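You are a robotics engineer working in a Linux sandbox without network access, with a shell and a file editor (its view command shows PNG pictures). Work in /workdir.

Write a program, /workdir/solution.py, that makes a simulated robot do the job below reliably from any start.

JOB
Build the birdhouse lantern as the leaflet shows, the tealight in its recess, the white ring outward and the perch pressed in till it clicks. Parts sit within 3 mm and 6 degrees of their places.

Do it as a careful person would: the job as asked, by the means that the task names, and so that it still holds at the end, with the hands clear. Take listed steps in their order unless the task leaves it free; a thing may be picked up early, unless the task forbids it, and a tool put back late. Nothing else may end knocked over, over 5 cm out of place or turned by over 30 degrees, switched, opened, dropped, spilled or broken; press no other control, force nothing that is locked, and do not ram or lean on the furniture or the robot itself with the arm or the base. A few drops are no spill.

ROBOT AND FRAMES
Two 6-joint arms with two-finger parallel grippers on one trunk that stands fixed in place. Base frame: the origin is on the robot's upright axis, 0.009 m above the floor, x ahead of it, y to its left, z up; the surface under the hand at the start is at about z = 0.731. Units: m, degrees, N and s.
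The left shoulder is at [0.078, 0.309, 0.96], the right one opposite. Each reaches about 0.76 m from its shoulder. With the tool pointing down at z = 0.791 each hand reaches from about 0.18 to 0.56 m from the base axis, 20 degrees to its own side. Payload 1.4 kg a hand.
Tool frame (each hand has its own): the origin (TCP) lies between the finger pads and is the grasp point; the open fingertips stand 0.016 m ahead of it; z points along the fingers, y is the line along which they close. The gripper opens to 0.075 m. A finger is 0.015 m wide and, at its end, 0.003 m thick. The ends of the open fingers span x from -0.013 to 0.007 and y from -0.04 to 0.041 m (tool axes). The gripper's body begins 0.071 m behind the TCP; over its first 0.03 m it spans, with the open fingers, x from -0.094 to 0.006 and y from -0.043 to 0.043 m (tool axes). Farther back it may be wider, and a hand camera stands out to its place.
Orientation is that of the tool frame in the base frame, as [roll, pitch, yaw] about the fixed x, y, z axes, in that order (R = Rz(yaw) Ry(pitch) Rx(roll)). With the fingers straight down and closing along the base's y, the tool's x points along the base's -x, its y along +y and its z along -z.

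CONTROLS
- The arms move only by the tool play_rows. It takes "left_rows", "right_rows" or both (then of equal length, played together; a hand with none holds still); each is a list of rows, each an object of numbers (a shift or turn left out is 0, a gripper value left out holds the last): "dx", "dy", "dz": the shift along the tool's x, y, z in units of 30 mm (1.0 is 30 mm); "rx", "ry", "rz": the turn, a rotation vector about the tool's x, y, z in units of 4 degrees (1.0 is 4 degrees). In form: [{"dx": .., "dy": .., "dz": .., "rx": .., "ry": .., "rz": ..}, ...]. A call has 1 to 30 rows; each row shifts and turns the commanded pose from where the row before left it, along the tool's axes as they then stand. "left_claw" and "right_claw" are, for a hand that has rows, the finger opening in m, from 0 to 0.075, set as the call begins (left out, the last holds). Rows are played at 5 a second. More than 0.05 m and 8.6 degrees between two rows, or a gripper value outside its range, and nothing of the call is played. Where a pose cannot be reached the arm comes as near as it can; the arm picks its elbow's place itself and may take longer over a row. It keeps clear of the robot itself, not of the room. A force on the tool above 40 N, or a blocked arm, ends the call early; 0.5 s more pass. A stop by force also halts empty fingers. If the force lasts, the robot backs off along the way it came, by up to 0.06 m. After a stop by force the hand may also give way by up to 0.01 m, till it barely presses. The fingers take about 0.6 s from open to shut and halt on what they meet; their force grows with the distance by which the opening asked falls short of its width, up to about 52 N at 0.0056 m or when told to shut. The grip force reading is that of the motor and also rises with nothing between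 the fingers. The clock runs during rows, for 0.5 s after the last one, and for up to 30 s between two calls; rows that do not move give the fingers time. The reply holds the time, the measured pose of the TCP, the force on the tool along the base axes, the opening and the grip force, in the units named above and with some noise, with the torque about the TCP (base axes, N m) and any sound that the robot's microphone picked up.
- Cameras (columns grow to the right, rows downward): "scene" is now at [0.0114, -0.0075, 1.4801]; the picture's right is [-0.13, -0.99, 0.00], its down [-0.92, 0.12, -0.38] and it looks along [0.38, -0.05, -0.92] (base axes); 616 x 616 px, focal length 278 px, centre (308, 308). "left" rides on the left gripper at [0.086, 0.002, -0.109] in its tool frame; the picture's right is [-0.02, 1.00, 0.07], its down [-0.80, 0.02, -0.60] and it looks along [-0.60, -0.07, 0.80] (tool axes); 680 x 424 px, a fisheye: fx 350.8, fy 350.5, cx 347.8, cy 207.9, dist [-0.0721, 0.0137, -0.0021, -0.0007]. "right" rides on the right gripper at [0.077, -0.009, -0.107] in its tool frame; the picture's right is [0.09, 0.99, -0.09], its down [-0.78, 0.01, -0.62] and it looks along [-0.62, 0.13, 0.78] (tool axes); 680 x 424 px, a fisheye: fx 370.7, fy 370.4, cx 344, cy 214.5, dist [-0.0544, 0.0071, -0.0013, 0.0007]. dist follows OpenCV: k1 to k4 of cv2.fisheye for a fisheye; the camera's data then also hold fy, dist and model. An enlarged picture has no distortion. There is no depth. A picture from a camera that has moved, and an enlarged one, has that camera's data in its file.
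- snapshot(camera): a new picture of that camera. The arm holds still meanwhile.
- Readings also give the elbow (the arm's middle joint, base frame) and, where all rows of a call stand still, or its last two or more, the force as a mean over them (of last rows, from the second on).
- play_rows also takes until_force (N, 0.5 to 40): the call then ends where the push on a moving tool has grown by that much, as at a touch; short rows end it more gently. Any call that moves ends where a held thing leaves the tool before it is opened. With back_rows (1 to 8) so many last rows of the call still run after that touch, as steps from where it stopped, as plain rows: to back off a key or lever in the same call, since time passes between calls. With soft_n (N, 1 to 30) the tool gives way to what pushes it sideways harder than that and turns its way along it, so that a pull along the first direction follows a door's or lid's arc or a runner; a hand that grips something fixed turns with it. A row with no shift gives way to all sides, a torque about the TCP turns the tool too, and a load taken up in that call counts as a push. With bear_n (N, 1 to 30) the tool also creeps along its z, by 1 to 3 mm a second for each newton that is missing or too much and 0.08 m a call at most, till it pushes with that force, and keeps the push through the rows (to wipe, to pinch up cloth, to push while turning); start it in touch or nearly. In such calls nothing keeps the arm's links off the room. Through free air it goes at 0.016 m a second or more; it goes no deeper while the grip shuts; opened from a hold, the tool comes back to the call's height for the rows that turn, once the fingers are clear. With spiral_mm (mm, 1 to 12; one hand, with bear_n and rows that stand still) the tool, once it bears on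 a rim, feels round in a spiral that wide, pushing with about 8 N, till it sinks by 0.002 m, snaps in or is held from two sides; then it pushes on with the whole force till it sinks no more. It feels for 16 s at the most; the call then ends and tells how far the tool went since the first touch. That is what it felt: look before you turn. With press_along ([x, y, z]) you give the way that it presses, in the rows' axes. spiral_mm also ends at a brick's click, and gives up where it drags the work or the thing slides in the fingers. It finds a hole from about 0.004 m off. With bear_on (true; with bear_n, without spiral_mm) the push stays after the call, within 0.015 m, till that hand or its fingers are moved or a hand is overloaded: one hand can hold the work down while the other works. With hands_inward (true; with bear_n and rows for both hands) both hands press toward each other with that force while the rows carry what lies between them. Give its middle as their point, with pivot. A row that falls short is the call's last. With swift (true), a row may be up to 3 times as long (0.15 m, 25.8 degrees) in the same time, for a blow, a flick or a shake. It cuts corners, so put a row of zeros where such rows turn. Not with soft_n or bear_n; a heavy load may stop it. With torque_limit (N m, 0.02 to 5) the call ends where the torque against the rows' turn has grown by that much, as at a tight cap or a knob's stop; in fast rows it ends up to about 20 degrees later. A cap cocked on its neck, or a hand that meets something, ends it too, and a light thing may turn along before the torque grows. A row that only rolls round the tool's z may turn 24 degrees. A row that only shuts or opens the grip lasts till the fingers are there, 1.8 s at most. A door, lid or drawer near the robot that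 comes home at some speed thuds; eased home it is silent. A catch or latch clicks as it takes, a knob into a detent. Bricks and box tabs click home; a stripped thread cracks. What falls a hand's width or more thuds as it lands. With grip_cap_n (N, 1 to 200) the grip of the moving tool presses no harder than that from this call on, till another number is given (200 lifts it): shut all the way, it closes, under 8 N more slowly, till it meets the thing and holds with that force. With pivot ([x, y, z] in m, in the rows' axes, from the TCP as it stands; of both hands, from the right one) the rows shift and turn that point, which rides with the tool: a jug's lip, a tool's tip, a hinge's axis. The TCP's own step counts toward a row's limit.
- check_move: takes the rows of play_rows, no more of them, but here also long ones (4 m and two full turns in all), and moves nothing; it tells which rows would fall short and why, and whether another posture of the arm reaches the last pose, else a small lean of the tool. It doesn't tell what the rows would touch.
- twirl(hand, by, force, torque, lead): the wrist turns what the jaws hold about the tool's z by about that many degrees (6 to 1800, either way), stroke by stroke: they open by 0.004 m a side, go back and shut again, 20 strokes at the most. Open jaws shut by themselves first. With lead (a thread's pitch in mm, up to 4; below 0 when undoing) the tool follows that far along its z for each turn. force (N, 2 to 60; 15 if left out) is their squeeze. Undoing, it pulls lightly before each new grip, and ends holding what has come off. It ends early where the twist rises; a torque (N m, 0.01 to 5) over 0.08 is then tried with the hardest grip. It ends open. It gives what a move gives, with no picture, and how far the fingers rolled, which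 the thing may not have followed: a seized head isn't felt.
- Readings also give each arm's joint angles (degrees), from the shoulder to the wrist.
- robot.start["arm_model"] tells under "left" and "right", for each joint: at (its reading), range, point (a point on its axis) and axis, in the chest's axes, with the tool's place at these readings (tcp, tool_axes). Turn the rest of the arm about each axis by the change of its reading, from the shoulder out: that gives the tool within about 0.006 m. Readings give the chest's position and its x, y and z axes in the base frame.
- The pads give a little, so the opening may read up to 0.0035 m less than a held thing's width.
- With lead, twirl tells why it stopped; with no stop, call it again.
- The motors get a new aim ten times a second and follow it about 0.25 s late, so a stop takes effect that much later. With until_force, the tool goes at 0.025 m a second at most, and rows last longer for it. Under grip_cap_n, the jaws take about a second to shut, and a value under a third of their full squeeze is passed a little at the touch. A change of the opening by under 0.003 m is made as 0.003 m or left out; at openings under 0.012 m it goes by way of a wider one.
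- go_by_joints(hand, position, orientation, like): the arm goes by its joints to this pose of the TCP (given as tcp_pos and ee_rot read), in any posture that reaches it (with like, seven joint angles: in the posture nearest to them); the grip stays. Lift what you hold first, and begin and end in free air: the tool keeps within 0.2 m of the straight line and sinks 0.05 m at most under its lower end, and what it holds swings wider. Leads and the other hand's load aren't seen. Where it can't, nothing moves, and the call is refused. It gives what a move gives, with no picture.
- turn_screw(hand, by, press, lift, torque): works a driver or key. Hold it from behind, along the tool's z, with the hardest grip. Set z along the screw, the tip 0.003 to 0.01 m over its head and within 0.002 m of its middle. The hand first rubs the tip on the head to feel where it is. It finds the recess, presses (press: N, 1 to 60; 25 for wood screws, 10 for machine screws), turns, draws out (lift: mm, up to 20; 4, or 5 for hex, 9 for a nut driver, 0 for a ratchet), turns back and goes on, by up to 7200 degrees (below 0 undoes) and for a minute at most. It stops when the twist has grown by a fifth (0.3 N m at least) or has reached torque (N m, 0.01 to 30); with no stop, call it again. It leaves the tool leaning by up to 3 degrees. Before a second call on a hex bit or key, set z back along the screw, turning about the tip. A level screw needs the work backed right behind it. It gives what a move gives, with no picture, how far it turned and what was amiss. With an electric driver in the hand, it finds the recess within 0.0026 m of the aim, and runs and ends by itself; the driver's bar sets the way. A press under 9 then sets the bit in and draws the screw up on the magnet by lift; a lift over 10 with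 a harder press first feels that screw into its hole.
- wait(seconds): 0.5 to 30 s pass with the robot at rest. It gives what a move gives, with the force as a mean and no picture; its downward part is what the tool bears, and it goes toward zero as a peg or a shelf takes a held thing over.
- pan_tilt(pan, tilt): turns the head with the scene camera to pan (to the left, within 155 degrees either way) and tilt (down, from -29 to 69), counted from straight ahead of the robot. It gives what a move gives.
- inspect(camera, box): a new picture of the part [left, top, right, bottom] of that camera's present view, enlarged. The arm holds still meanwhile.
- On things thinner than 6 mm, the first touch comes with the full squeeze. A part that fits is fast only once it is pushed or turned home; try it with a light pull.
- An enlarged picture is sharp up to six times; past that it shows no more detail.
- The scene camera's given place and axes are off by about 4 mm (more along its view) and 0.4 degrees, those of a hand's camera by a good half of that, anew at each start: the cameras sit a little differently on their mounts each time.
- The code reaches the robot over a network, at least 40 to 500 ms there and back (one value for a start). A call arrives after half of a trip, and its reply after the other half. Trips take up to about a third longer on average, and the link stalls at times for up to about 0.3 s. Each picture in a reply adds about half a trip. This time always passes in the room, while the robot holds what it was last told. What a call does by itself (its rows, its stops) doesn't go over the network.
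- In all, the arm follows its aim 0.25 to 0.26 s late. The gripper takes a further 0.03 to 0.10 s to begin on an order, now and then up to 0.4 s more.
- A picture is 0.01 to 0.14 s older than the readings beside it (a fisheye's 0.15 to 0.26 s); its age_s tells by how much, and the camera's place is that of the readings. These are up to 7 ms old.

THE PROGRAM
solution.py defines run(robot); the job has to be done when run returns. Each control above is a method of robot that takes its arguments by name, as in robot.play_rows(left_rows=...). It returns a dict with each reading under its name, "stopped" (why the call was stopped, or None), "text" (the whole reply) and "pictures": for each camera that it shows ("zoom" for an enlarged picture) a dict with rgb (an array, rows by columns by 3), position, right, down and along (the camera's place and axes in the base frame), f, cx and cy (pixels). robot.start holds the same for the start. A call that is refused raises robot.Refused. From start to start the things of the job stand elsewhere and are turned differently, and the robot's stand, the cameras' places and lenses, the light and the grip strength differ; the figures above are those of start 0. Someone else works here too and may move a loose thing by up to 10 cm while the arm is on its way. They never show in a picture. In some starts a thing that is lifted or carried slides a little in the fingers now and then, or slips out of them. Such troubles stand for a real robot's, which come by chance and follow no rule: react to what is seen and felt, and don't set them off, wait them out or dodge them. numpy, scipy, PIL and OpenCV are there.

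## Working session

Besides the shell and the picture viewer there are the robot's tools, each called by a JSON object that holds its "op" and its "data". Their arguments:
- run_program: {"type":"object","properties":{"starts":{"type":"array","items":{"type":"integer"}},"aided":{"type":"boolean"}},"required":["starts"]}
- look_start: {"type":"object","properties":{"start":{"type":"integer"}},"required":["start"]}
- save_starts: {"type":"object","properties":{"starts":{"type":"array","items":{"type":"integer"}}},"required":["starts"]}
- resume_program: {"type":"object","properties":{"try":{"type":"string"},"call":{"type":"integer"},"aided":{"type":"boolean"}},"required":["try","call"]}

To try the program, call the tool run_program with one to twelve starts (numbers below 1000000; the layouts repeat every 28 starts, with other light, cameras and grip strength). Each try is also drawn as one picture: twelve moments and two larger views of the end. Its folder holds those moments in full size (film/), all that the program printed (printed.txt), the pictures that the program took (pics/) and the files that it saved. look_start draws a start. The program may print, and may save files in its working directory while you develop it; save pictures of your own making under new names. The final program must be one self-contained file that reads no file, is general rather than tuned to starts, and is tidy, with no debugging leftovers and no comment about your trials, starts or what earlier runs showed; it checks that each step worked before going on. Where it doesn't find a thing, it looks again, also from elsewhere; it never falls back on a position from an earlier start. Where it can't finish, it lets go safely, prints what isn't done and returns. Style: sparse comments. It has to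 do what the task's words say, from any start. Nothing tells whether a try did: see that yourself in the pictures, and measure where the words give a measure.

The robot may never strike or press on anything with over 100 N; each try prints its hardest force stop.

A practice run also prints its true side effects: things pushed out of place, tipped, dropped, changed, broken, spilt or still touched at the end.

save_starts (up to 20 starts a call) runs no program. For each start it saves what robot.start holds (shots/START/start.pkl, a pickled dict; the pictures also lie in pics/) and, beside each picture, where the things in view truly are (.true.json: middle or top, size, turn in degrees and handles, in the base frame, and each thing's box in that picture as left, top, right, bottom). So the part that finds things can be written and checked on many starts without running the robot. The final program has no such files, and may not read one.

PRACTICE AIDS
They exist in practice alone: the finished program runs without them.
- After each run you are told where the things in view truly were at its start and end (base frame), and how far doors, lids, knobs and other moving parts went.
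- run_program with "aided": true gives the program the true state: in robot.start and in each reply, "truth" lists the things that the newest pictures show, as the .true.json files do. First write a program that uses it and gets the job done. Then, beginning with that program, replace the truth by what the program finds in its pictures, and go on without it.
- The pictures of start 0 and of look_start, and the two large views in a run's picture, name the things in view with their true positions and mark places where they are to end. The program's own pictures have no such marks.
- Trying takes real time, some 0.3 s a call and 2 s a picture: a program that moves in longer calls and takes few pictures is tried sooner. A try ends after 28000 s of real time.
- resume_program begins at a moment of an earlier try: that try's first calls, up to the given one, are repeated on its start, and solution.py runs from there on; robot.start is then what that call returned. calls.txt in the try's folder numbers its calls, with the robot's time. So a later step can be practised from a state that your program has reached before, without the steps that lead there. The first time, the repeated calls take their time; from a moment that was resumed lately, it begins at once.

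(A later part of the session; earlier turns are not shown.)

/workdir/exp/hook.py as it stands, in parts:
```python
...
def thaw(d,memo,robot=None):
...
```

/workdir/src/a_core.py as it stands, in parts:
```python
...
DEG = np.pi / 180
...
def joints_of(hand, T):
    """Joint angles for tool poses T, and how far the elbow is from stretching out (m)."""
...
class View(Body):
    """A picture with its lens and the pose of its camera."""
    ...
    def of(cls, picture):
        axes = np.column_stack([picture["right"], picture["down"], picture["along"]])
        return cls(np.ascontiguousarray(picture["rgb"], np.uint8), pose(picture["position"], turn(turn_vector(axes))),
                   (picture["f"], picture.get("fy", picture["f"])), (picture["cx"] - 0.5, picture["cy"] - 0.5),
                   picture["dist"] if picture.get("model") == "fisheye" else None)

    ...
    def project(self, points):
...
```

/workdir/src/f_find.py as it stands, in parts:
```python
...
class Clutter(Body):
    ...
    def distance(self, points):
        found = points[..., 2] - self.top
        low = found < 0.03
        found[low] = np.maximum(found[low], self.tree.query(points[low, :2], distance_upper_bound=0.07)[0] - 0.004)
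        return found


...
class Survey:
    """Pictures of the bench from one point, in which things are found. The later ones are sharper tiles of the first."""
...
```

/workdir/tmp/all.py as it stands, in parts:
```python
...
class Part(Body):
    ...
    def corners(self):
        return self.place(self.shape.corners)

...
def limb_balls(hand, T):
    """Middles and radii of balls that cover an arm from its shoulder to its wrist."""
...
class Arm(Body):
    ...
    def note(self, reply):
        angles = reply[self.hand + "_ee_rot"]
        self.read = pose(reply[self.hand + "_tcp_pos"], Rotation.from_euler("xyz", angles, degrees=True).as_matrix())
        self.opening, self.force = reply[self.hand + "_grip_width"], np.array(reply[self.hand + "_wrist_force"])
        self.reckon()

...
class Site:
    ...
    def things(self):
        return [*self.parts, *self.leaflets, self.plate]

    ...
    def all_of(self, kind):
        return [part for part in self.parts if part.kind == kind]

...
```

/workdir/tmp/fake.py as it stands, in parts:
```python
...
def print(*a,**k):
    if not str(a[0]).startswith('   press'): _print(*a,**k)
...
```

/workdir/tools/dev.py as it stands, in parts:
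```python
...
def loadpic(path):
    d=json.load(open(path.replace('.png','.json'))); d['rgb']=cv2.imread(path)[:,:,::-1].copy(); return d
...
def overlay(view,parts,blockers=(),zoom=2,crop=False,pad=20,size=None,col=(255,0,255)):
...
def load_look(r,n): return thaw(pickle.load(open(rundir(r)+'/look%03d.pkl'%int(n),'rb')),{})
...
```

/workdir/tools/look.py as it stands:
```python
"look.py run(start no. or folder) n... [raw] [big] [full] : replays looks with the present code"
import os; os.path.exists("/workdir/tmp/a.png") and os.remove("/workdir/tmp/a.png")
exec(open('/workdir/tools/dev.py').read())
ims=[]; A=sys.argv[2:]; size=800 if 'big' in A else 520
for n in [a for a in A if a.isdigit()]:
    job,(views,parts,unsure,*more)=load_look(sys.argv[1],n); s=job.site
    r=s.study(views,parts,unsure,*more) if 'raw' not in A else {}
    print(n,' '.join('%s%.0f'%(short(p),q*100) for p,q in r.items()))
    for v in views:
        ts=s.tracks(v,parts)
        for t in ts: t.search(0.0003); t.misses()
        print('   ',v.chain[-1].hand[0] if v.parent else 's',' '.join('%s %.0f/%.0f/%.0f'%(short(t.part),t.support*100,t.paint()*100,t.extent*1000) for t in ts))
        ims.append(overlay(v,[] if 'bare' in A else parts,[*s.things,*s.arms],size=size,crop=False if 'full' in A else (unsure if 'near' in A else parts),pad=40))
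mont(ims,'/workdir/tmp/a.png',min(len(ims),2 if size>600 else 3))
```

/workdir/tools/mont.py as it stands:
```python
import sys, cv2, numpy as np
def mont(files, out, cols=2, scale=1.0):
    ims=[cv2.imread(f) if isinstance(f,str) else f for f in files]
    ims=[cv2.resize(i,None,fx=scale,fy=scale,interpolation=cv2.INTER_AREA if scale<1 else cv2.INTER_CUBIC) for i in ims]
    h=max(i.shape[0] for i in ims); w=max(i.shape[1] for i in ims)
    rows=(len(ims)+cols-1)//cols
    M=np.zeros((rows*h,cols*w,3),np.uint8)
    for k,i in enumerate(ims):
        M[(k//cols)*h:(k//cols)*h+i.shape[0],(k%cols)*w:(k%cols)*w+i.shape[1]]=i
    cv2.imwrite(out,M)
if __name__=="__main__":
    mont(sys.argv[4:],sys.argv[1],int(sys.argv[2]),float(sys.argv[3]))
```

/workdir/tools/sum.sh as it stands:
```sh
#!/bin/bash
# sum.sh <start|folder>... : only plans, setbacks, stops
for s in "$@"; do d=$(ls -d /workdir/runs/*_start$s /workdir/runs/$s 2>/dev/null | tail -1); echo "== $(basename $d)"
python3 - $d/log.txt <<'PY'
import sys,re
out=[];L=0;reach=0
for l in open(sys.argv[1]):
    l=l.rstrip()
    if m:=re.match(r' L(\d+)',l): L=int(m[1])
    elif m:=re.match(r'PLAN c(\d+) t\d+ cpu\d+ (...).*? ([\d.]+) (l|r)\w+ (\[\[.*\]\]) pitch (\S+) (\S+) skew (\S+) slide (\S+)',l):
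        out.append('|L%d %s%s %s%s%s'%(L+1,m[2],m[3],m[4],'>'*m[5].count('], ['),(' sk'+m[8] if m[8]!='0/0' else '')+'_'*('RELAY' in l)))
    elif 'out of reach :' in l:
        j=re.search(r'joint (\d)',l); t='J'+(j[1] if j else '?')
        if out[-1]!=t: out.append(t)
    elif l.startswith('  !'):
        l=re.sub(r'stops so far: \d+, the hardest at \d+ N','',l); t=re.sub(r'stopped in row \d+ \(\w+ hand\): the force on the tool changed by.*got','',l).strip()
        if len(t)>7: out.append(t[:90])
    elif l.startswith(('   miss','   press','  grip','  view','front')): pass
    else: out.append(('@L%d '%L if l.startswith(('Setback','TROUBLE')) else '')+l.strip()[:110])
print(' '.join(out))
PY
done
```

{"op": "run_program", "data": {"starts": [423,425,427,430,431,432,446]}}

```text
start 423: the program ran to its end; ended at 1015 s after 783 calls; force stops 0; side effects: none; picture: runs/071_start423/film.png
truly, at the start (base frame, m): birdhouse floor middle [0.436, -0.111, 0.745], turned 92.0 degrees; corner post middle [0.445, -0.245, 0.787], turned 91.0 degrees; corner post middle [0.512, -0.244, 0.787], turned 2.0 degrees; corner post middle [0.446, -0.306, 0.787], turned 91.0 degrees; corner post middle [0.512, -0.305, 0.787], turned 4.0 degrees; entrance wall middle [0.566, 0.154, 0.804], turned -109.0 degrees; low wall middle [0.505, 0.175, 0.782], turned 71.0 degrees; low wall middle [0.469, 0.068, 0.782], turned 71.0 degrees; gable wall middle [0.53, 0.047, 0.804], turned -109.0 degrees; roof middle [0.31, 0.148, 0.774], turned 168.0 degrees; wooden bird middle [0.334, -0.305, 0.761], turned -85.0 degrees; battery tealight middle [0.542, -0.172, 0.755], turned -80.0 degrees; perch middle [0.281, -0.186, 0.743], turned -95.0 degrees; napkin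 holder middle [0.277, -0.591, 0.75], turned -88.0 degrees; bead handle middle [0.494, -0.564, 0.754], turned 32.0 degrees; wall rack middle [0.519, 0.11, 0.746], turned -109.0 degrees
truly, at the end (base frame, m): birdhouse floor middle [0.44, -0.076, 0.745], turned 72.0 degrees; corner post middle [0.416, -0.014, 0.787], turned 74.0 degrees; corner post middle [0.384, -0.11, 0.787], turned 160.0 degrees; corner post middle [0.464, -0.137, 0.787], turned -107.0 degrees; corner post middle [0.496, -0.041, 0.787], turned -21.0 degrees; entrance wall middle [0.4, -0.062, 0.815], turned -108.0 degrees; low wall middle [0.457, -0.028, 0.793], turned -18.0 degrees; low wall middle [0.424, -0.124, 0.793], turned -19.0 degrees; gable wall middle [0.48, -0.09, 0.815], turned -109.0 degrees; roof middle [0.441, -0.076, 0.862], turned -109.0 degrees; wooden bird middle [0.442, -0.072, 0.913], turned -110.0 degrees; battery tealight middle [0.44, -0.077, 0.766], turned 89.0 degrees; perch middle [0.383, -0.056, 0.793], turned -110.0 degrees; napkin holder middle [0.277, -0.591, 0.75], turned -88.0 degrees; bead cup middle [0.365, 0.52, 0.747], turned -51.0 degrees; warp roller middle [0.304, 0.335, 0.751], turned -34.0 degrees

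start 425: the program ran to its end; ended at 1154 s after 723 calls; force stops 0; side effects: none; picture: runs/071_start425/film.png
truly, at the start (base frame, m): birdhouse floor middle [0.367, -0.013, 0.754], turned 86.0 degrees; corner post middle [0.547, 0.338, 0.797], turned -96.0 degrees; corner post middle [0.615, 0.338, 0.797], turned -85.0 degrees; corner post middle [0.547, 0.277, 0.797], turned 90.0 degrees; corner post middle [0.615, 0.277, 0.797], turned -180.0 degrees; entrance wall middle [0.59, -0.032, 0.814], turned -86.0 degrees; low wall middle [0.524, -0.037, 0.792], turned 94.0 degrees; low wall middle [0.532, -0.151, 0.792], turned 94.0 degrees; gable wall middle [0.597, -0.147, 0.814], turned -86.0 degrees; roof middle [0.395, 0.235, 0.784], turned 116.0 degrees; wooden bird middle [0.475, -0.254, 0.77], turned 73.0 degrees; battery tealight middle [0.497, 0.066, 0.764], turned 15.0 degrees; perch middle [0.42, -0.177, 0.753], turned -74.0 degrees; warp roller middle [0.3, 0.48, 0.761], turned 0.0 degrees; warp roller middle [0.388, 0.407, 0.761], turned -27.0 degrees; bead cup middle [0.274, 0.628, 0.756], turned -36.0 degrees
truly, at the end (base frame, m): birdhouse floor middle [0.366, -0.017, 0.754], turned 84.0 degrees; corner post middle [0.318, -0.063, 0.797], turned 172.0 degrees; corner post middle [0.404, -0.073, 0.797], turned -96.0 degrees; corner post middle [0.329, 0.039, 0.797], turned 86.0 degrees; entrance wall middle [0.409, -0.022, 0.825], turned 84.0 degrees; low wall middle [0.371, 0.034, 0.803], turned -6.0 degrees; low wall middle [0.36, -0.068, 0.803], turned -6.0 degrees; gable wall middle [0.324, -0.012, 0.825], turned -96.0 degrees; roof middle [0.366, -0.017, 0.873], turned 83.0 degrees; wooden bird middle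 [0.366, -0.022, 0.925], turned 83.0 degrees; battery tealight middle [0.366, -0.017, 0.776], turned 150.0 degrees; perch middle [0.428, -0.024, 0.803], turned 83.0 degrees; warp roller middle [0.3, 0.48, 0.761], turned 0.0 degrees; bead cup middle [0.274, 0.628, 0.756], turned -36.0 degrees; warp roller middle [0.388, 0.407, 0.761], turned -27.0 degrees; thumb nut middle [0.301, 0.783, 0.753], turned -59.0 degrees

start 427: the program ran to its end; ended at 1461 s after 1074 calls; force stops 0; side effects: none; picture: runs/071_start427/film.png
truly, at the start (base frame, m): birdhouse floor middle [0.494, -0.001, 0.746], turned -94.0 degrees; corner post middle [0.42, 0.139, 0.786], turned -73.0 degrees; corner post middle [0.358, 0.129, 0.786], turned 96.0 degrees; corner post middle [0.411, 0.195, 0.786], turned 7.0 degrees; corner post middle [0.349, 0.185, 0.786], turned 9.0 degrees; entrance wall middle [0.572, -0.279, 0.802], turned -112.0 degrees; low wall middle [0.556, -0.157, 0.781], turned 68.0 degrees; low wall middle [0.516, -0.256, 0.781], turned 68.0 degrees; gable wall middle [0.612, -0.18, 0.802], turned -112.0 degrees; roof middle [0.58, 0.185, 0.774], turned -102.0 degrees; wooden bird middle [0.636, 0.3, 0.761], turned -177.0 degrees; battery tealight middle [0.388, -0.196, 0.756], turned -97.0 degrees; perch middle [0.382, -0.067, 0.745], turned -91.0 degrees; bead cup middle [0.294, 0.574, 0.75], turned -118.0 degrees; thumb nut middle [0.283, 0.641, 0.745], turned -141.0 degrees; warp roller middle [0.322, 0.429, 0.753], turned 18.0 degrees
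truly, at the end (base frame, m): birdhouse floor middle [0.494, -0.006, 0.746], turned -97.0 degrees; corner post middle [0.54, 0.037, 0.786], turned -7.0 degrees; corner post middle [0.448, -0.048, 0.786], turned 173.0 degrees; corner post middle [0.46, 0.047, 0.786], turned 84.0 degrees; corner post middle [0.527, -0.058, 0.786], turned -97.0 degrees; entrance wall middle [0.533, -0.012, 0.813], turned 83.0 degrees; low wall middle [0.487, -0.053, 0.792], turned -8.0 degrees; low wall middle [0.5, 0.041, 0.792], turned -7.0 degrees; gable wall middle [0.454, -0.001, 0.813], turned -98.0 degrees; roof middle [0.494, -0.007, 0.857], turned -97.0 degrees; wooden bird middle [0.494, -0.011, 0.904], turned 83.0 degrees; battery tealight middle [0.494, -0.006, 0.766], turned -21.0 degrees; perch middle [0.551, -0.014, 0.792], turned 83.0 degrees; bead cup middle [0.294, 0.574, 0.75], turned -118.0 degrees; thumb nut middle [0.283, 0.641, 0.745], turned -141.0 degrees; warp roller middle [0.322, 0.429, 0.753], turned 18.0 degrees

start 430: the program ran to its end; ended at 975 s after 754 calls; force stops 0; side effects: none; picture: runs/071_start430/film.png
truly, at the start (base frame, m): birdhouse floor middle [0.494, 0.051, 0.753], turned -88.0 degrees; corner post middle [0.517, 0.354, 0.793], turned 167.0 degrees; corner post middle [0.579, 0.348, 0.793], turned 175.0 degrees; corner post middle [0.512, 0.297, 0.793], turned -90.0 degrees; corner post middle [0.574, 0.292, 0.793], turned -87.0 degrees; entrance wall middle [0.67, -0.182, 0.809], turned -91.0 degrees; low wall middle [0.611, -0.075, 0.788], turned 89.0 degrees; low wall middle [0.609, -0.181, 0.788], turned 89.0 degrees; gable wall middle [0.671, -0.075, 0.809], turned -91.0 degrees; roof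 middle [0.357, 0.222, 0.781], turned -71.0 degrees; wooden bird middle [0.504, -0.091, 0.768], turned 64.0 degrees; battery tealight middle [0.444, -0.087, 0.763], turned 38.0 degrees; perch middle [0.529, -0.174, 0.752], turned -74.0 degrees; warp roller middle [0.22, 0.435, 0.761], turned 14.0 degrees; bead cup middle [0.278, 0.583, 0.757], turned -46.0 degrees; warp roller middle [0.381, 0.469, 0.761], turned 11.0 degrees
truly, at the end (base frame, m): birdhouse floor middle [0.474, 0.073, 0.753], turned -118.0 degrees; corner post middle [0.461, 0.134, 0.793], turned 64.0 degrees; corner post middle [0.416, 0.05, 0.793], turned 150.0 degrees; entrance wall middle [0.438, 0.091, 0.819], turned -118.0 degrees; low wall middle [0.451, 0.031, 0.798], turned -28.0 degrees; low wall middle [0.496, 0.115, 0.798], turned -28.0 degrees; gable wall middle [0.508, 0.054, 0.819], turned -118.0 degrees; roof middle [0.473, 0.073, 0.863], turned -118.0 degrees; wooden bird middle [0.475, 0.077, 0.911], turned -119.0 degrees; battery tealight middle [0.474, 0.073, 0.773], turned -31.0 degrees; perch middle [0.423, 0.099, 0.798], turned -118.0 degrees; warp roller middle [0.22, 0.435, 0.761], turned 14.0 degrees; bead cup middle [0.278, 0.583, 0.757], turned -46.0 degrees; thumb nut middle [0.234, 0.709, 0.753], turned -78.0 degrees; thumb nut middle [0.218, 0.788, 0.753], turned -78.0 degrees; warp roller middle [0.381, 0.469, 0.761], turned 11.0 degrees

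start 431: the program ran to its end; ended at 1242 s after 783 calls; force stops 0; side effects: none; picture: runs/071_start431/film.png
truly, at the start (base frame, m): birdhouse floor middle [0.522, -0.152, 0.74], turned -120.0 degrees; corner post middle [0.567, 0.176, 0.781], turned 163.0 degrees; corner post middle [0.627, 0.154, 0.781], turned 76.0 degrees; corner post middle [0.547, 0.122, 0.781], turned -22.0 degrees; corner post middle [0.607, 0.1, 0.781], turned 160.0 degrees; entrance wall middle [0.581, -0.353, 0.797], turned -120.0 degrees; low wall middle [0.527, -0.322, 0.776], turned 60.0 degrees; low wall middle [0.474, -0.416, 0.776], turned 60.0 degrees; gable wall middle [0.527, -0.447, 0.797], turned -120.0 degrees; roof middle [0.395, 0.042, 0.768], turned -89.0 degrees; wooden bird middle [0.687, -0.15, 0.756], turned -157.0 degrees; battery tealight middle [0.729, 0.08, 0.75], turned 162.0 degrees; perch middle [0.326, -0.185, 0.739], turned -88.0 degrees; warp roller middle [0.437, 0.338, 0.749], turned -3.0 degrees; bead cup middle [0.44, 0.466, 0.743], turned -124.0 degrees; wall rack middle [0.529, -0.386, 0.741], turned -120.0 degrees
truly, at the end (base frame, m): birdhouse floor middle [0.455, -0.158, 0.74], turned -142.0 degrees; corner post middle [0.468, -0.096, 0.781], turned 40.0 degrees; corner post middle [0.441, -0.219, 0.781], turned -140.0 degrees; corner post middle [0.391, -0.155, 0.781], turned 125.0 degrees; entrance wall middle [0.43, -0.126, 0.807], turned -142.0 degrees; low wall middle [0.416, -0.188, 0.786], turned -52.0 degrees; low wall middle [0.493, -0.128, 0.786], turned -52.0 degrees; gable wall middle [0.479, -0.19, 0.807], turned -142.0 degrees; roof middle [0.455, -0.158, 0.852], turned -143.0 degrees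; wooden bird middle [0.458, -0.155, 0.901], turned -143.0 degrees; perch middle [0.419, -0.112, 0.786], turned -142.0 degrees; napkin holder middle [0.308, -0.6, 0.745], turned -102.0 degrees

start 432: the program ran to its end; ended at 1009 s after 696 calls; force stops 0; side effects: none; picture: runs/071_start432/film.png
truly, at the start (base frame, m): birdhouse floor middle [0.486, 0.113, 0.752], turned -82.0 degrees; corner post middle [0.264, 0.255, 0.792], turned 97.0 degrees; corner post middle [0.327, 0.263, 0.792], turned 2.0 degrees; corner post middle [0.271, 0.198, 0.792], turned -78.0 degrees; corner post middle [0.334, 0.206, 0.792], turned -173.0 degrees; entrance wall middle [0.56, -0.082, 0.808], turned -73.0 degrees; low wall middle [0.501, -0.1, 0.787], turned 107.0 degrees; low wall middle [0.532, -0.203, 0.787], turned 107.0 degrees; gable wall middle [0.591, -0.185, 0.808], turned -73.0 degrees; roof middle [0.461, 0.318, 0.78], turned -80.0 degrees; wooden bird middle [0.577, 0.251, 0.767], turned 11.0 degrees; battery tealight middle [0.283, 0.045, 0.762], turned -94.0 degrees; perch middle [0.371, 0.024, 0.751], turned -58.0 degrees; warp roller middle [0.365, 0.487, 0.76], turned 17.0 degrees; post rack middle [0.305, 0.183, 0.752], turned -83.0 degrees; warp roller middle [0.258, 0.466, 0.76], turned 7.0 degrees
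truly, at the end (base frame, m): birdhouse floor middle [0.492, 0.083, 0.752], turned -62.0 degrees; corner post middle [0.433, 0.106, 0.793], turned 120.0 degrees; corner post middle [0.504, 0.145, 0.792], turned 26.0 degrees; corner post middle [0.478, 0.022, 0.793], turned -153.0 degrees; corner post middle [0.55, 0.06, 0.792], turned -60.0 degrees; entrance wall middle [0.455, 0.064, 0.819], turned -62.0 degrees; low wall middle [0.468, 0.126, 0.798], turned -151.0 degrees; low wall middle [0.514, 0.041, 0.798], turned -151.0 degrees; gable wall middle [0.527, 0.102, 0.819], turned -62.0 degrees; roof middle [0.492, 0.083, 0.863], turned -62.0 degrees; wooden bird middle [0.489, 0.087, 0.912], turned -61.0 degrees; battery tealight middle [0.491, 0.084, 0.773], turned 70.0 degrees; perch middle [0.44, 0.055, 0.797], turned -62.0 degrees; warp roller middle [0.258, 0.466, 0.76], turned 7.0 degrees; bead cup middle [0.275, 0.639, 0.755], turned -82.0 degrees; warp roller middle [0.365, 0.487, 0.76], turned 17.0 degrees

start 446: the program ran to its end; ended at 474 s after 108 calls; force stops 0; side effects: none; picture: runs/071_start446/film.png
truly, at the start (base frame, m): birdhouse floor middle [0.341, -0.016, 0.755], turned 88.0 degrees; corner post middle [0.496, 0.281, 0.796], turned 109.0 degrees; corner post middle [0.557, 0.302, 0.796], turned -161.0 degrees; corner post middle [0.515, 0.225, 0.796], turned -166.0 degrees; corner post middle [0.577, 0.246, 0.796], turned -161.0 degrees; entrance wall middle [0.575, -0.2, 0.813], turned -100.0 degrees; low wall middle [0.513, -0.189, 0.791], turned 80.0 degrees; low wall middle [0.494, -0.298, 0.791], turned 80.0 degrees; gable wall middle [0.556, -0.309, 0.813], turned -100.0 degrees; roof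 middle [0.387, 0.192, 0.784], turned -83.0 degrees; wooden bird middle [0.526, 0.024, 0.771], turned 6.0 degrees; battery tealight middle [0.779, 0.181, 0.765], turned 104.0 degrees; perch middle [0.484, -0.019, 0.754], turned -125.0 degrees; warp roller middle [0.365, 0.462, 0.763], turned -20.0 degrees; bead cup middle [0.378, 0.621, 0.758], turned -51.0 degrees; warp roller middle [0.447, 0.45, 0.763], turned -11.0 degrees
truly, at the end (base frame, m): birdhouse floor middle [0.341, -0.016, 0.755], turned 88.0 degrees; corner post middle [0.496, 0.281, 0.796], turned 109.0 degrees; corner post middle [0.557, 0.302, 0.796], turned -161.0 degrees; corner post middle [0.515, 0.225, 0.796], turned -166.0 degrees; corner post middle [0.576, 0.246, 0.796], turned -162.0 degrees; entrance wall middle [0.575, -0.2, 0.813], turned -100.0 degrees; low wall middle [0.513, -0.189, 0.791], turned 80.0 degrees; low wall middle [0.494, -0.298, 0.791], turned 80.0 degrees; gable wall middle [0.556, -0.309, 0.813], turned -100.0 degrees; roof middle [0.387, 0.192, 0.784], turned -83.0 degrees; wooden bird middle [0.526, 0.024, 0.771], turned 6.0 degrees; battery tealight middle [0.735, 0.195, 0.765], turned -165.0 degrees; perch middle [0.484, -0.019, 0.754], turned -125.0 degrees; napkin holder middle [0.352, -0.495, 0.76], turned -96.0 degrees; warp roller middle [0.365, 0.462, 0.763], turned -20.0 degrees; bead cup middle [0.378, 0.621, 0.758], turned -51.0 degrees
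```

```bash
cd /workdir; bash tools/sum.sh 423 425 427 430 431 432 | cut -c1-1200; cut -c1-200 runs/071_start446/log.txt
```

```text
== 071_start423
|L1 tea0.4 r |L11 pos0.0 r |L19 pos0.0 r |L31 pos0.0 r |L39 pos0.0 r |L47 low0.5 l |L57 low0.8 r SHOVE c360 floor low r 0.0 (0 40 -22) shoved (2 37 -22) |L67 ent5.4 l sk10/3 |L75 gab0.2 r @L96 Setback: the gable wall sticks |L97 gab1.7 r |L102 per6.2 r_ |L107 per4.4 l !c689 heard: snap |L117 roo0.3 l ROOF off -0.7 |L127 bir0.3 r ROOF off -0.3 UNDONE [] END calls 783 scale 1.007 level 0.7375
== 071_start425
|L1 tea0.2 l |L9 pos0.0 l |L23 pos0.0 l |L31 pos0.1 l |L45 pos0.1 l |L53 low0.1 r |L61 low0.2 r |L69 ent8.2 l>> |L83 gab3.6 r sk-5/-3 |L91 per11.1 r_ |L96 per7.5 r !c629 heard: snap |L111 roo0.2 l ROOF off -0.2 |L120 bir0.1 r ROOF off 0.5 UNDONE [] END calls 723 scale 1.023 level 0.7496
== 071_start427
|L1 tea0.3 r |L14 pos0.0 l |L22 pos0.1 l |L34 pos0.1 l |L42 pos0.1 r |L50 low0.2 r |L60 low0.5 r |L70 ent7.8 r>> |L86 gab0.2 r |L94 per13.4 l_ |L99 per9.6 r @L127 Setback: the perch does not go in |L128 per10.6 r !c884 heard: snap |L140 roo0.2 l ROOF off -0.2 |L151 bir1.7 l ROOF off -0.3 UNDONE [] END calls 1074 scale 0.948 level 0.7382
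== 071_start430
|L1 tea0.6 l |L9 pos0.0 l |L17 pos0.1 l |L25 pos0.1 l |L33 pos0.3 l SHOVE c218 wall rack low r 4.9 (-35 -20 -10) shoved (-33 -10 -10) |L46 low0.4 r |L54 low1.6 r sk0/-10 SHOVE c332 floor low l 0.0 (-28 28 -22) shoved (-25 25 -24) |L64 gab6.9 r sk-10/-12 |L83 ent0.3 r DRAG c529 perch right [ 0. 30.] 8N HUNT c553 perch / 93 None [ 527. -171.  753.] lean 0  1s dragged [-12.4 14.1 -0.0 | 0.0 -0.0 29.1] |L93 per7.0 r_ |L98 per3.0 l !c626 heard: snap |L109 roo0.2 l ROOF off 0.7 |L118 bir9.2 r>> ROOF off 1.1 UNDONE [] END calls 754 scale 0.948 level 0.7452
== 071_start431
DRAG c17 tealight left [ -90. -156.] 8N dragged [-70.3 -145.6 -0.3 | 0.0 -0.0 2.7] |L3 tea3.3 r |L11 pos0.1 l |L22 pos0.7 l |L30 pos0.9 r |L38 pos8.3 l>> |L57 low0.1 r |L65 low0.3 r SHOVE c425 floor low r 0.0 (0 40 -22) shoved (3 30 -22) SHOVE c449 floor low r 0.0 (-80 0 -22) shoved (-73 -1 -23) |L80 ent0.7 r |L88 gab0.1 r |L96 per18.8 l sk-30/0_ @L97 Setback: the fingers missed the perch HUNT c580 perch / 12 101 None [ 341. -218.  735.] lean 0  3s |L98 per8.4 r_ |L103 per4.7 l !c655 heard: snap |L114 roo0.2 r !c675 stopped in row 4 (right hand): the held thing left the tool; the commanded pose is n @L116 Setback: the roof slipped out of the fingers HUNT c684 roof / 39 97 None [411.  52. 764.] lean 0  3s |L117 roo1.8 r ROOF off -0.7 |L126 bir2.4 r ROOF off -0.7 UNDONE [] END calls 783 scale 0.958 level 0.7288
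== 071_start432
|L1 tea0.1 l |L9 pos0.0 l |L17 pos0.0 l |L29 pos0.0 l |L48 pos0.1 l |L58 low1.8 l sk0/-4 |L66 low0.5 r SHOVE c431 floor low r 0.0 (0 -40 22) shoved (-1 -34 20) |L76 ent1.3 l sk0/2 |L84 gab3.9 l |L92 per2.3 r !c593 heard: snap |L102 roo0.2 l ROOF off -0.9 |L112 bir0.1 l ROOF off 0.4 UNDONE [] END calls 696 scale 0.953 level 0.7479
DRAG c17 tealight left [-60.   0.] 8N
  grip c19 0.0 mm 37.8 N
 L1 c23 sl tea75 l[6.0 -1.5 9.2 | -3.1 -0.6 0.1] r[4.1 1.1 1.1 | -0.0 0.0 -0.0] tea[-5.0 -1.2 4.5 | 0.0 -0.0 1.8]
  !c24 the left forearm leant on something, up to 6 N
  !c25 the left forearm leant on something, up to 7 N
 L2 c27 sl tea70 tea[0.2 -0.1 -0.0 | 0.0 -0.0 0.6]
  !c28 the left forearm leant on something, up to 11 N
  !c29 the left forearm leant on something, up to 18 N
  !c30 the left forearm leant on something, up to 24 N
  !c31 the left forearm leant on something, up to 33 N hardest press of base, trunk or arm so far: 33 N
  !c32 the left forearm leant on something, up to 33 N hardest press of base, trunk or arm so far: 33 N
  !c33 hardest press of base, trunk or arm so far: 33 N
  !c34 hardest press of base, trunk or arm so far: 33 N
  !c35 hardest press of base, trunk or arm so far: 33 N
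  !c36 hardest press of base, trunk or arm so far: 33 N
HUNT c43 tealight / 13 43 81 None [750. 176. 760.] lean 0  2s
dragged [-43.3 -4.4 4.5 | 0.0 -0.0 6.7]
DRAG c43 tealight left [-90.   0.] 8N
  !c44 hardest press of base, trunk or arm so far: 33 N
  !c45 hardest press of base, trunk or arm so far: 33 N
  grip c45 0.0 mm 38.4 N
  !c46 hardest press of base, trunk or arm so far: 33 N
  !c47 hardest press of base, trunk or arm so far: 33 N
 L3 c49 sl tea70 l[1.1 -2.9 -0.5 | -0.8 -0.1 -0.8] tea[0.4 0.0 -0.2 | 0.0 0.0 -0.7]
  !c50 hardest press of base, trunk or arm so far: 33 N
 L4 c51 l tea71 tea[-0.2 -0.6 0.2 | 0.0 0.0 0.2]
  !c52 hardest press of base, trunk or arm so far: 33 N
  !c53 hardest press of base, trunk or arm so far: 33 N
  !c54 hardest press of base, trunk or arm so far: 33 N
  !c55 hardest press of base, trunk or arm so far: 33 N
  !c56 hardest press of base, trunk or arm so far: 33 N
  !c57 hardest press of base, trunk or arm so far: 33 N
  !c58 hardest press of base, trunk or arm so far: 33 N
  !c59 hardest press of base, trunk or arm so far: 33 N
HUNT c66 tealight / 18 26 35 9 84 None [745. 191. 763.] lean 90  2s
dragged [-1.5 -0.3 18.9 | 22.9 -121.6 -123.5]
Setback: there is no way to take the tealight to its place
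  !c67 hardest press of base, trunk or arm so far: 33 N
  !c68 hardest press of base, trunk or arm so far: 33 N
HUNT c75 tealight / 17 23 38 10 82 84 None [745. 191. 763.] lean 90  2s
Setback: there is no way to take the tealight to its place
  !c76 hardest press of base, trunk or arm so far: 33 N
  !c77 hardest press of base, trunk or arm so far: 33 N
  !c85 hardest press of base, trunk or arm so far: 33 N
  !c88 hardest press of base, trunk or arm so far: 33 N
  !c91 hardest press of base, trunk or arm so far: 33 N
  !c94 hardest press of base, trunk or arm so far: 33 N
  !c95 hardest press of base, trunk or arm so far: 33 N
  !c98 hardest press of base, trunk or arm so far: 33 N
  !c101 hardest press of base, trunk or arm so far: 33 N
  !c104 hardest press of base, trunk or arm so far: 33 N
  !c105 hardest press of base, trunk or arm so far: 33 N
HUNT c105 tealight / 19 26 35 10 81 82 84 56 47 35 3 / 67 48 48 34 78 78 84 / 66 46 51 34 79 78 83 / 0 0 3 0 2 2 49 32 27 5 / 0 0 3 1 3 2 45 25 25 / 28 42 43 12 59 59 85 66 65 / 29 44 42 13 58 58 85 6
Setback: there is no way to take the tealight to its place
TROUBLE there is no way to take the tealight to its place
  !c106 hardest press of base, trunk or arm so far: 33 N
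  !c107 hardest press of base, trunk or arm so far: 33 N
  !c108 hardest press of base, trunk or arm so far: 33 N
UNDONE ['tealight', 'post', 'low wall', 'entrance wall', 'gable wall', 'perch', 'roof', 'bird']
END calls 108 scale 0.994 level 0.7445
```

```bash
cd /workdir && ls runs/071_start446 runs/071_start446/film; python3 tools/look.py 071_start446 2 3 full; cat > tmp/fore.py <<'E'
exec(open('/workdir/tools/dev.py').read())
job,a=load_look('071_start446',2); s=job.site; arm=s.arms[0]
tr=pickle.load(open('runs/071_start446/trace.pkl','rb'))
for c in sorted(tr):
    if 19<c<60:
        arm.note(tr[c]); m,r=limb_balls('left',arm.T)
        d=np.array([t.distance(m)-r for t in s.things]); i,k=np.unravel_index(d[:,3:].argmin(),d[:,3:].shape)
        print(c,(arm.origin*1000).round(),(joints_of('left',arm.read)[0]/DEG).round(),np.round(tr[c]['left_joint angles']),s.things[i].kind,k+3,'%.1f'%(d[i,k+3]*1000),(m[k+3]*1000).round(),np.round(arm.force))
print([(p.kind,(p.corners.max(0)*1000).round()) for p in s.all_of('post')])
E
python3 tmp/fore.py
```

```text
runs/071_start446:
calls.txt
end.pkl
film
film.png
job017.pkl
job033.pkl
job043.pkl
job056.pkl
job066.pkl
job075.pkl
job105.pkl
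log.txt
look001.pkl
look002.pkl
look003.pkl
look004.pkl
pics
printed.txt
solution.py
trace.pkl

runs/071_start446/film:
00_0s.png
01_35s.png
02_64s.png
03_84s.png
04_104s.png
05_150s.png
06_167s.png
07_212s.png
08_248s.png
09_336s.png
10_404s.png
11_474s.png
2 tea72
    s tea 87/75/196
    l tea 84/75/119
3 tea71
    s tea 92/76/90
    l tea 85/75/157
20 [797. 193. 961.] [ -6.  71. -60. -77.   3.  77.] [ 6. 71.  0. 29. 13. 93. 77.] floor 3 42.0 [207. 286. 993.] [-2.  1.  1.]
21 [797. 194. 804.] [  -6.   84.  -51. -100.    3.   77.] [  6.  84.   0.  39. -10.  93.  77.] post 13 27.5 [583. 252. 907.] [-0.  0.  1.]
24 [787. 194. 782.] [  -6.   83.  -45. -104.    4.   75.] [  6.  84.   0.  45. -14.  94.  75.] post 13 10.2 [574. 249. 890.] [ 6.  0. -1.]
25 [785. 193. 782.] [  -6.   83.  -44. -105.    5.   75.] [  6.  83.   0.  46. -15.  95.  75.] post 13 10.4 [572. 247. 890.] [ 7. -0. -0.]
28 [788. 193. 785.] [  -6.   83.  -45. -106.    5.   74.] [  6.  83.   0.  45. -16.  95.  74.] post 13 8.4 [573. 247. 888.] [-3.  0.  6.]
29 [788. 194. 783.] [  -6.   84.  -45. -106.    5.   74.] [  6.  84.   0.  45. -16.  95.  74.] post 13 7.5 [573. 248. 887.] [5. 0. 6.]
30 [788. 193. 781.] [  -6.   84.  -45. -106.    5.   74.] [  6.  84.   0.  45. -16.  95.  74.] post 13 6.3 [573. 248. 886.] [ 1.  1. 10.]
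31 [782. 195. 754.] [ -6.  87. -51. -98.   5.  74.] [ 6. 87.  0. 39. -8. 95. 74.] post 13 -1.0 [578. 248. 879.] [-4.  2. 18.]
32 [752. 192. 766.] [  -7.   76.  -33. -100.    6.   76.] [  7.  76.   0.  57. -10.  96.  76.] post 13 28.8 [558. 243. 907.] [ 4.  1. 11.]
33 [751. 193. 784.] [ -7.  73. -32. -98.   6.  76.] [ 7. 73.  0. 58. -8. 96. 76.] floor 3 42.0 [206. 284. 997.] [ 0.  0. -2.]
34 [751. 193. 784.] [ -7.  73. -32. -98.   6.  76.] [ 7. 73.  0. 58. -8. 96. 76.] floor 3 42.0 [206. 284. 997.] [ 2. -1. -1.]
35 [ 170.  584. 1042.] [ 71.  -9.  12. -32.   1.   8.] [-71.  -9.   0. 102.  58.  92.   8.] floor 3 42.0 [  60.  299. 1090.] [2. 2. 2.]
36 [  91.  520. 1038.] [ 83. -20.  19. -21.   1.  -4.] [-83. -20.   0. 108.  69.  91.  -4.] floor 3 42.0 [  56.  275. 1084.] [-1.  0. -3.]
44 [  91.  520. 1038.] [ 83. -20.  18. -21.   1.  -4.] [-83. -20.   0. 108.  69.  91.  -4.] floor 3 42.0 [  56.  275. 1084.] [-0. -0. -0.]
45 [  91.  520. 1038.] [ 83. -20.  18. -21.   1.  -4.] [-83. -20.   0. 108.  69.  91.  -4.] floor 3 42.0 [  56.  275. 1084.] [-1. -0. -1.]
46 [762. 184. 978.] [-12.  56. -35. -91.  22.  57.] [ 12.  56.   0.  55.  -1. 112.  57.] floor 3 42.0 [ 187.  274. 1033.] [-8.  2. -1.]
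47 [746. 187. 800.] [-12.  71. -35. -91.  23.  57.] [ 12.  71.   0.  54.  -1. 113.  57.] floor 3 42.0 [ 203.  271. 1001.] [-8.  1.  2.]
50 [746. 189. 785.] [-12.  73. -36. -92.  24.  57.] [ 12.  73.   0.  54.  -2. 114.  57.] floor 3 42.0 [204. 271. 997.] [-1.  0.  0.]
52 [746. 189. 779.] [-12.  74. -37. -93.  24.  57.] [ 12.  74.   0.  53.  -2. 114.  57.] floor 3 42.0 [204. 270. 995.] [-1.  0.  1.]
53 [746. 188. 779.] [-12.  74. -37. -92.  24.  57.] [ 12.  74.   0.  53.  -2. 114.  57.] floor 3 42.0 [204. 270. 995.] [ 3. -1.  0.]
54 [747. 194. 770.] [-12.  76. -38. -93.  26.  57.] [ 12.  76.   0.  52.  -3. 116.  57.] floor 3 42.0 [205. 270. 991.] [-1.  3.  8.]
55 [669. 189. 760.] [-13.  67. -30. -71.  25.  58.] [ 13.  66.   0.  60.  18. 115.  58.] floor 3 42.0 [ 198.  268. 1011.] [ 9. -0.  5.]
56 [668. 190. 778.] [-13.  64. -30. -69.  25.  58.] [ 13.  64.   0.  60.  21. 115.  58.] floor 3 42.0 [ 196.  268. 1016.] [ 8. -2. -2.]
57 [668. 190. 778.] [-13.  65. -30. -69.  25.  58.] [ 13.  64.   0.  60.  21. 115.  58.] floor 3 42.0 [ 196.  268. 1015.] [ 4. -1. -2.]
58 [  90.  521. 1036.] [ 83. -20.  19. -21.   1.  -3.] [-83. -20.   0. 109.  69.  92.  -3.] floor 3 42.0 [  56.  275. 1084.] [-0.  1. -0.]
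59 [  90.  520. 1036.] [ 83. -20.  19. -21.   2.  -3.] [-83. -20.   0. 109.  69.  92.  -3.] floor 3 42.0 [  56.  275. 1084.] [-0. -1. -1.]
[('post', array([514., 292., 840.])), ('post', array([576., 314., 840.])), ('post', array([533., 235., 840.])), ('post', array([596., 258., 840.]))]
```

View /workdir/runs/071_start446/film.png

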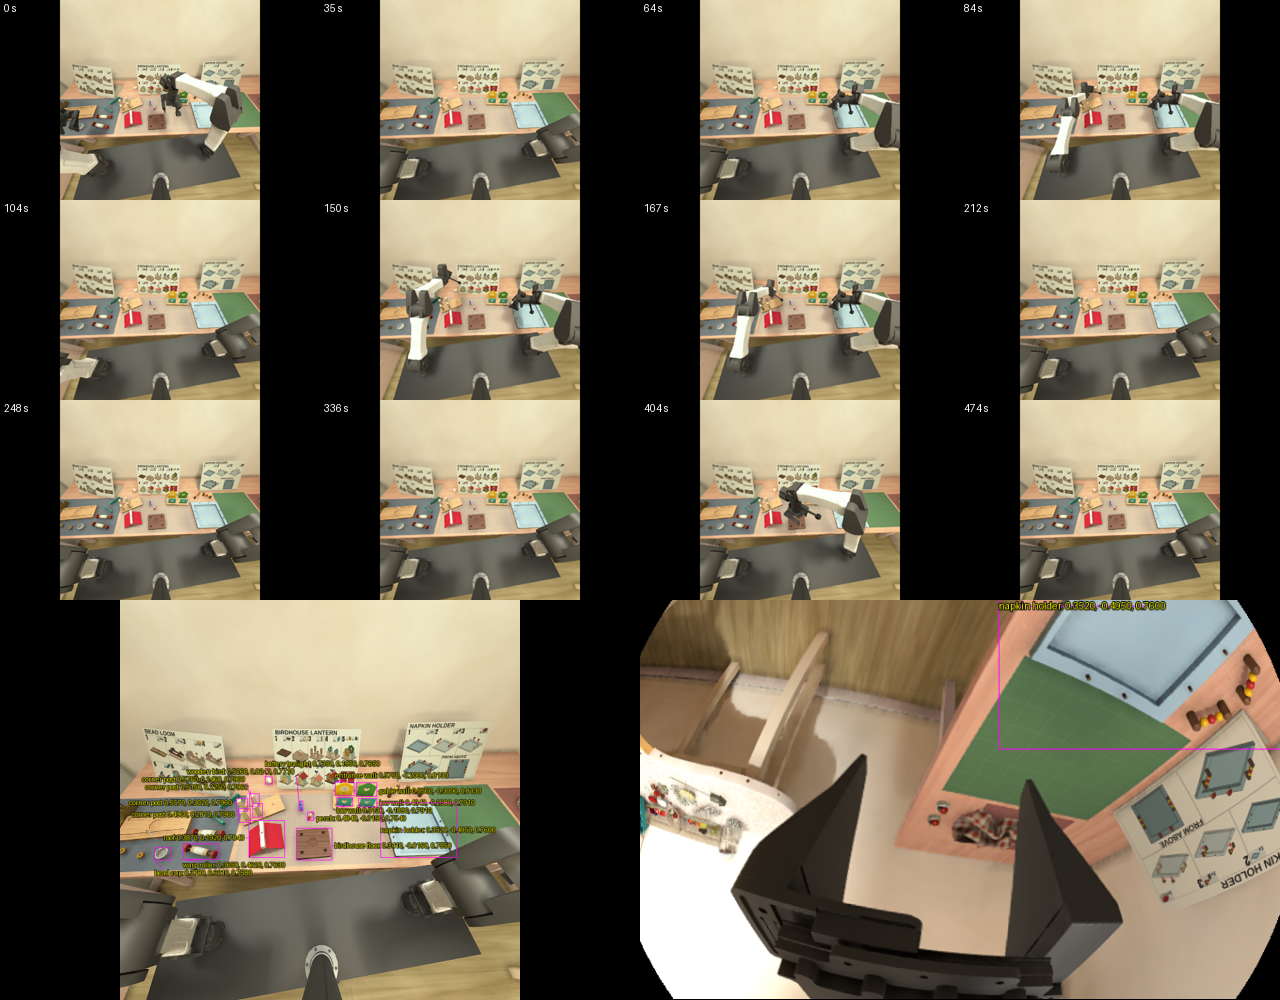

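```bash
cd /workdir && cp tmp/a.png tmp/c.png; ls runs/071_start446/pics | grep -v json | tr '\n' ' ' | cut -c1-1200; cat > tmp/t446.py <<'E'
exec(open('/workdir/tools/dev.py').read())
job=thaw(pickle.load(open('runs/071_start446/job066.pkl','rb')),{})[0]; s=job.site
fs=[f for f in sorted(glob.glob('runs/071_start446/pics/*.png'))]
k=[i for i,f in enumerate(fs) if 'scene' in f]; print([fs[i][-14:] for i in k])
ims=[]; (t,)=s.all_of('tealight')
for i in k[1:4]:
    S=Survey([View.of(loadpic(f)) for f in fs[i:i+7]],s.level,[*s.leaflets,s.plate])
    v=max(S.tiles,key=lambda v:min(v.project(t.middle).min(),(v.size-v.project(t.middle)).min()))
    ims.append(overlay(v,[],crop=[t],pad=60,size=400))
ims.append(overlay(v,[t],crop=[t],pad=60,size=400))
for n in (2,4):
    j,(views,parts,*_)=load_look('071_start446',n)
    for v in views[-2:]: ims.append(overlay(v,[],size=400))
mont(ims,'tmp/a.png',4)
E
python3 tmp/t446.py
```

```text
000_left.png 000_right.png 000_scene.png 004_scene.png 005_zoom.png 006_zoom.png 007_zoom.png 008_zoom.png 009_zoom.png 010_zoom.png 013_zoom.png 015_zoom.png 017_zoom.png 020_zoom.png 027_zoom.png 028_zoom.png 032_zoom.png 033_zoom.png 047_scene.png 048_zoom.png 049_zoom.png 050_zoom.png 051_zoom.png 052_zoom.png 053_zoom.png 060_zoom.png 061_zoom.png 063_zoom.png 075_scene.png 076_zoom.png 077_zoom.png 078_zoom.png 079_zoom.png 080_zoom.png 081_zoom.png 085_scene.png 086_zoom.png 087_zoom.png 088_zoom.png 089_zoom.png 090_zoom.png 091_zoom.png 095_scene.png 096_zoom.png 097_zoom.png 098_zoom.png 099_zoom.png 100_zoom.png 101_zoom.png 104_zoom.png 105_zoom.png 107_zoom.png 108_zoom.png 111_zoom.png 112_zoom.png 116_zoom.png 117_zoom.png 120_zoom.png 121_zoom.png 124_zoom.png 125_zoom.png 
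['/000_scene.png', '/004_scene.png', '/047_scene.png', '/075_scene.png', '/085_scene.png', '/095_scene.png']
```

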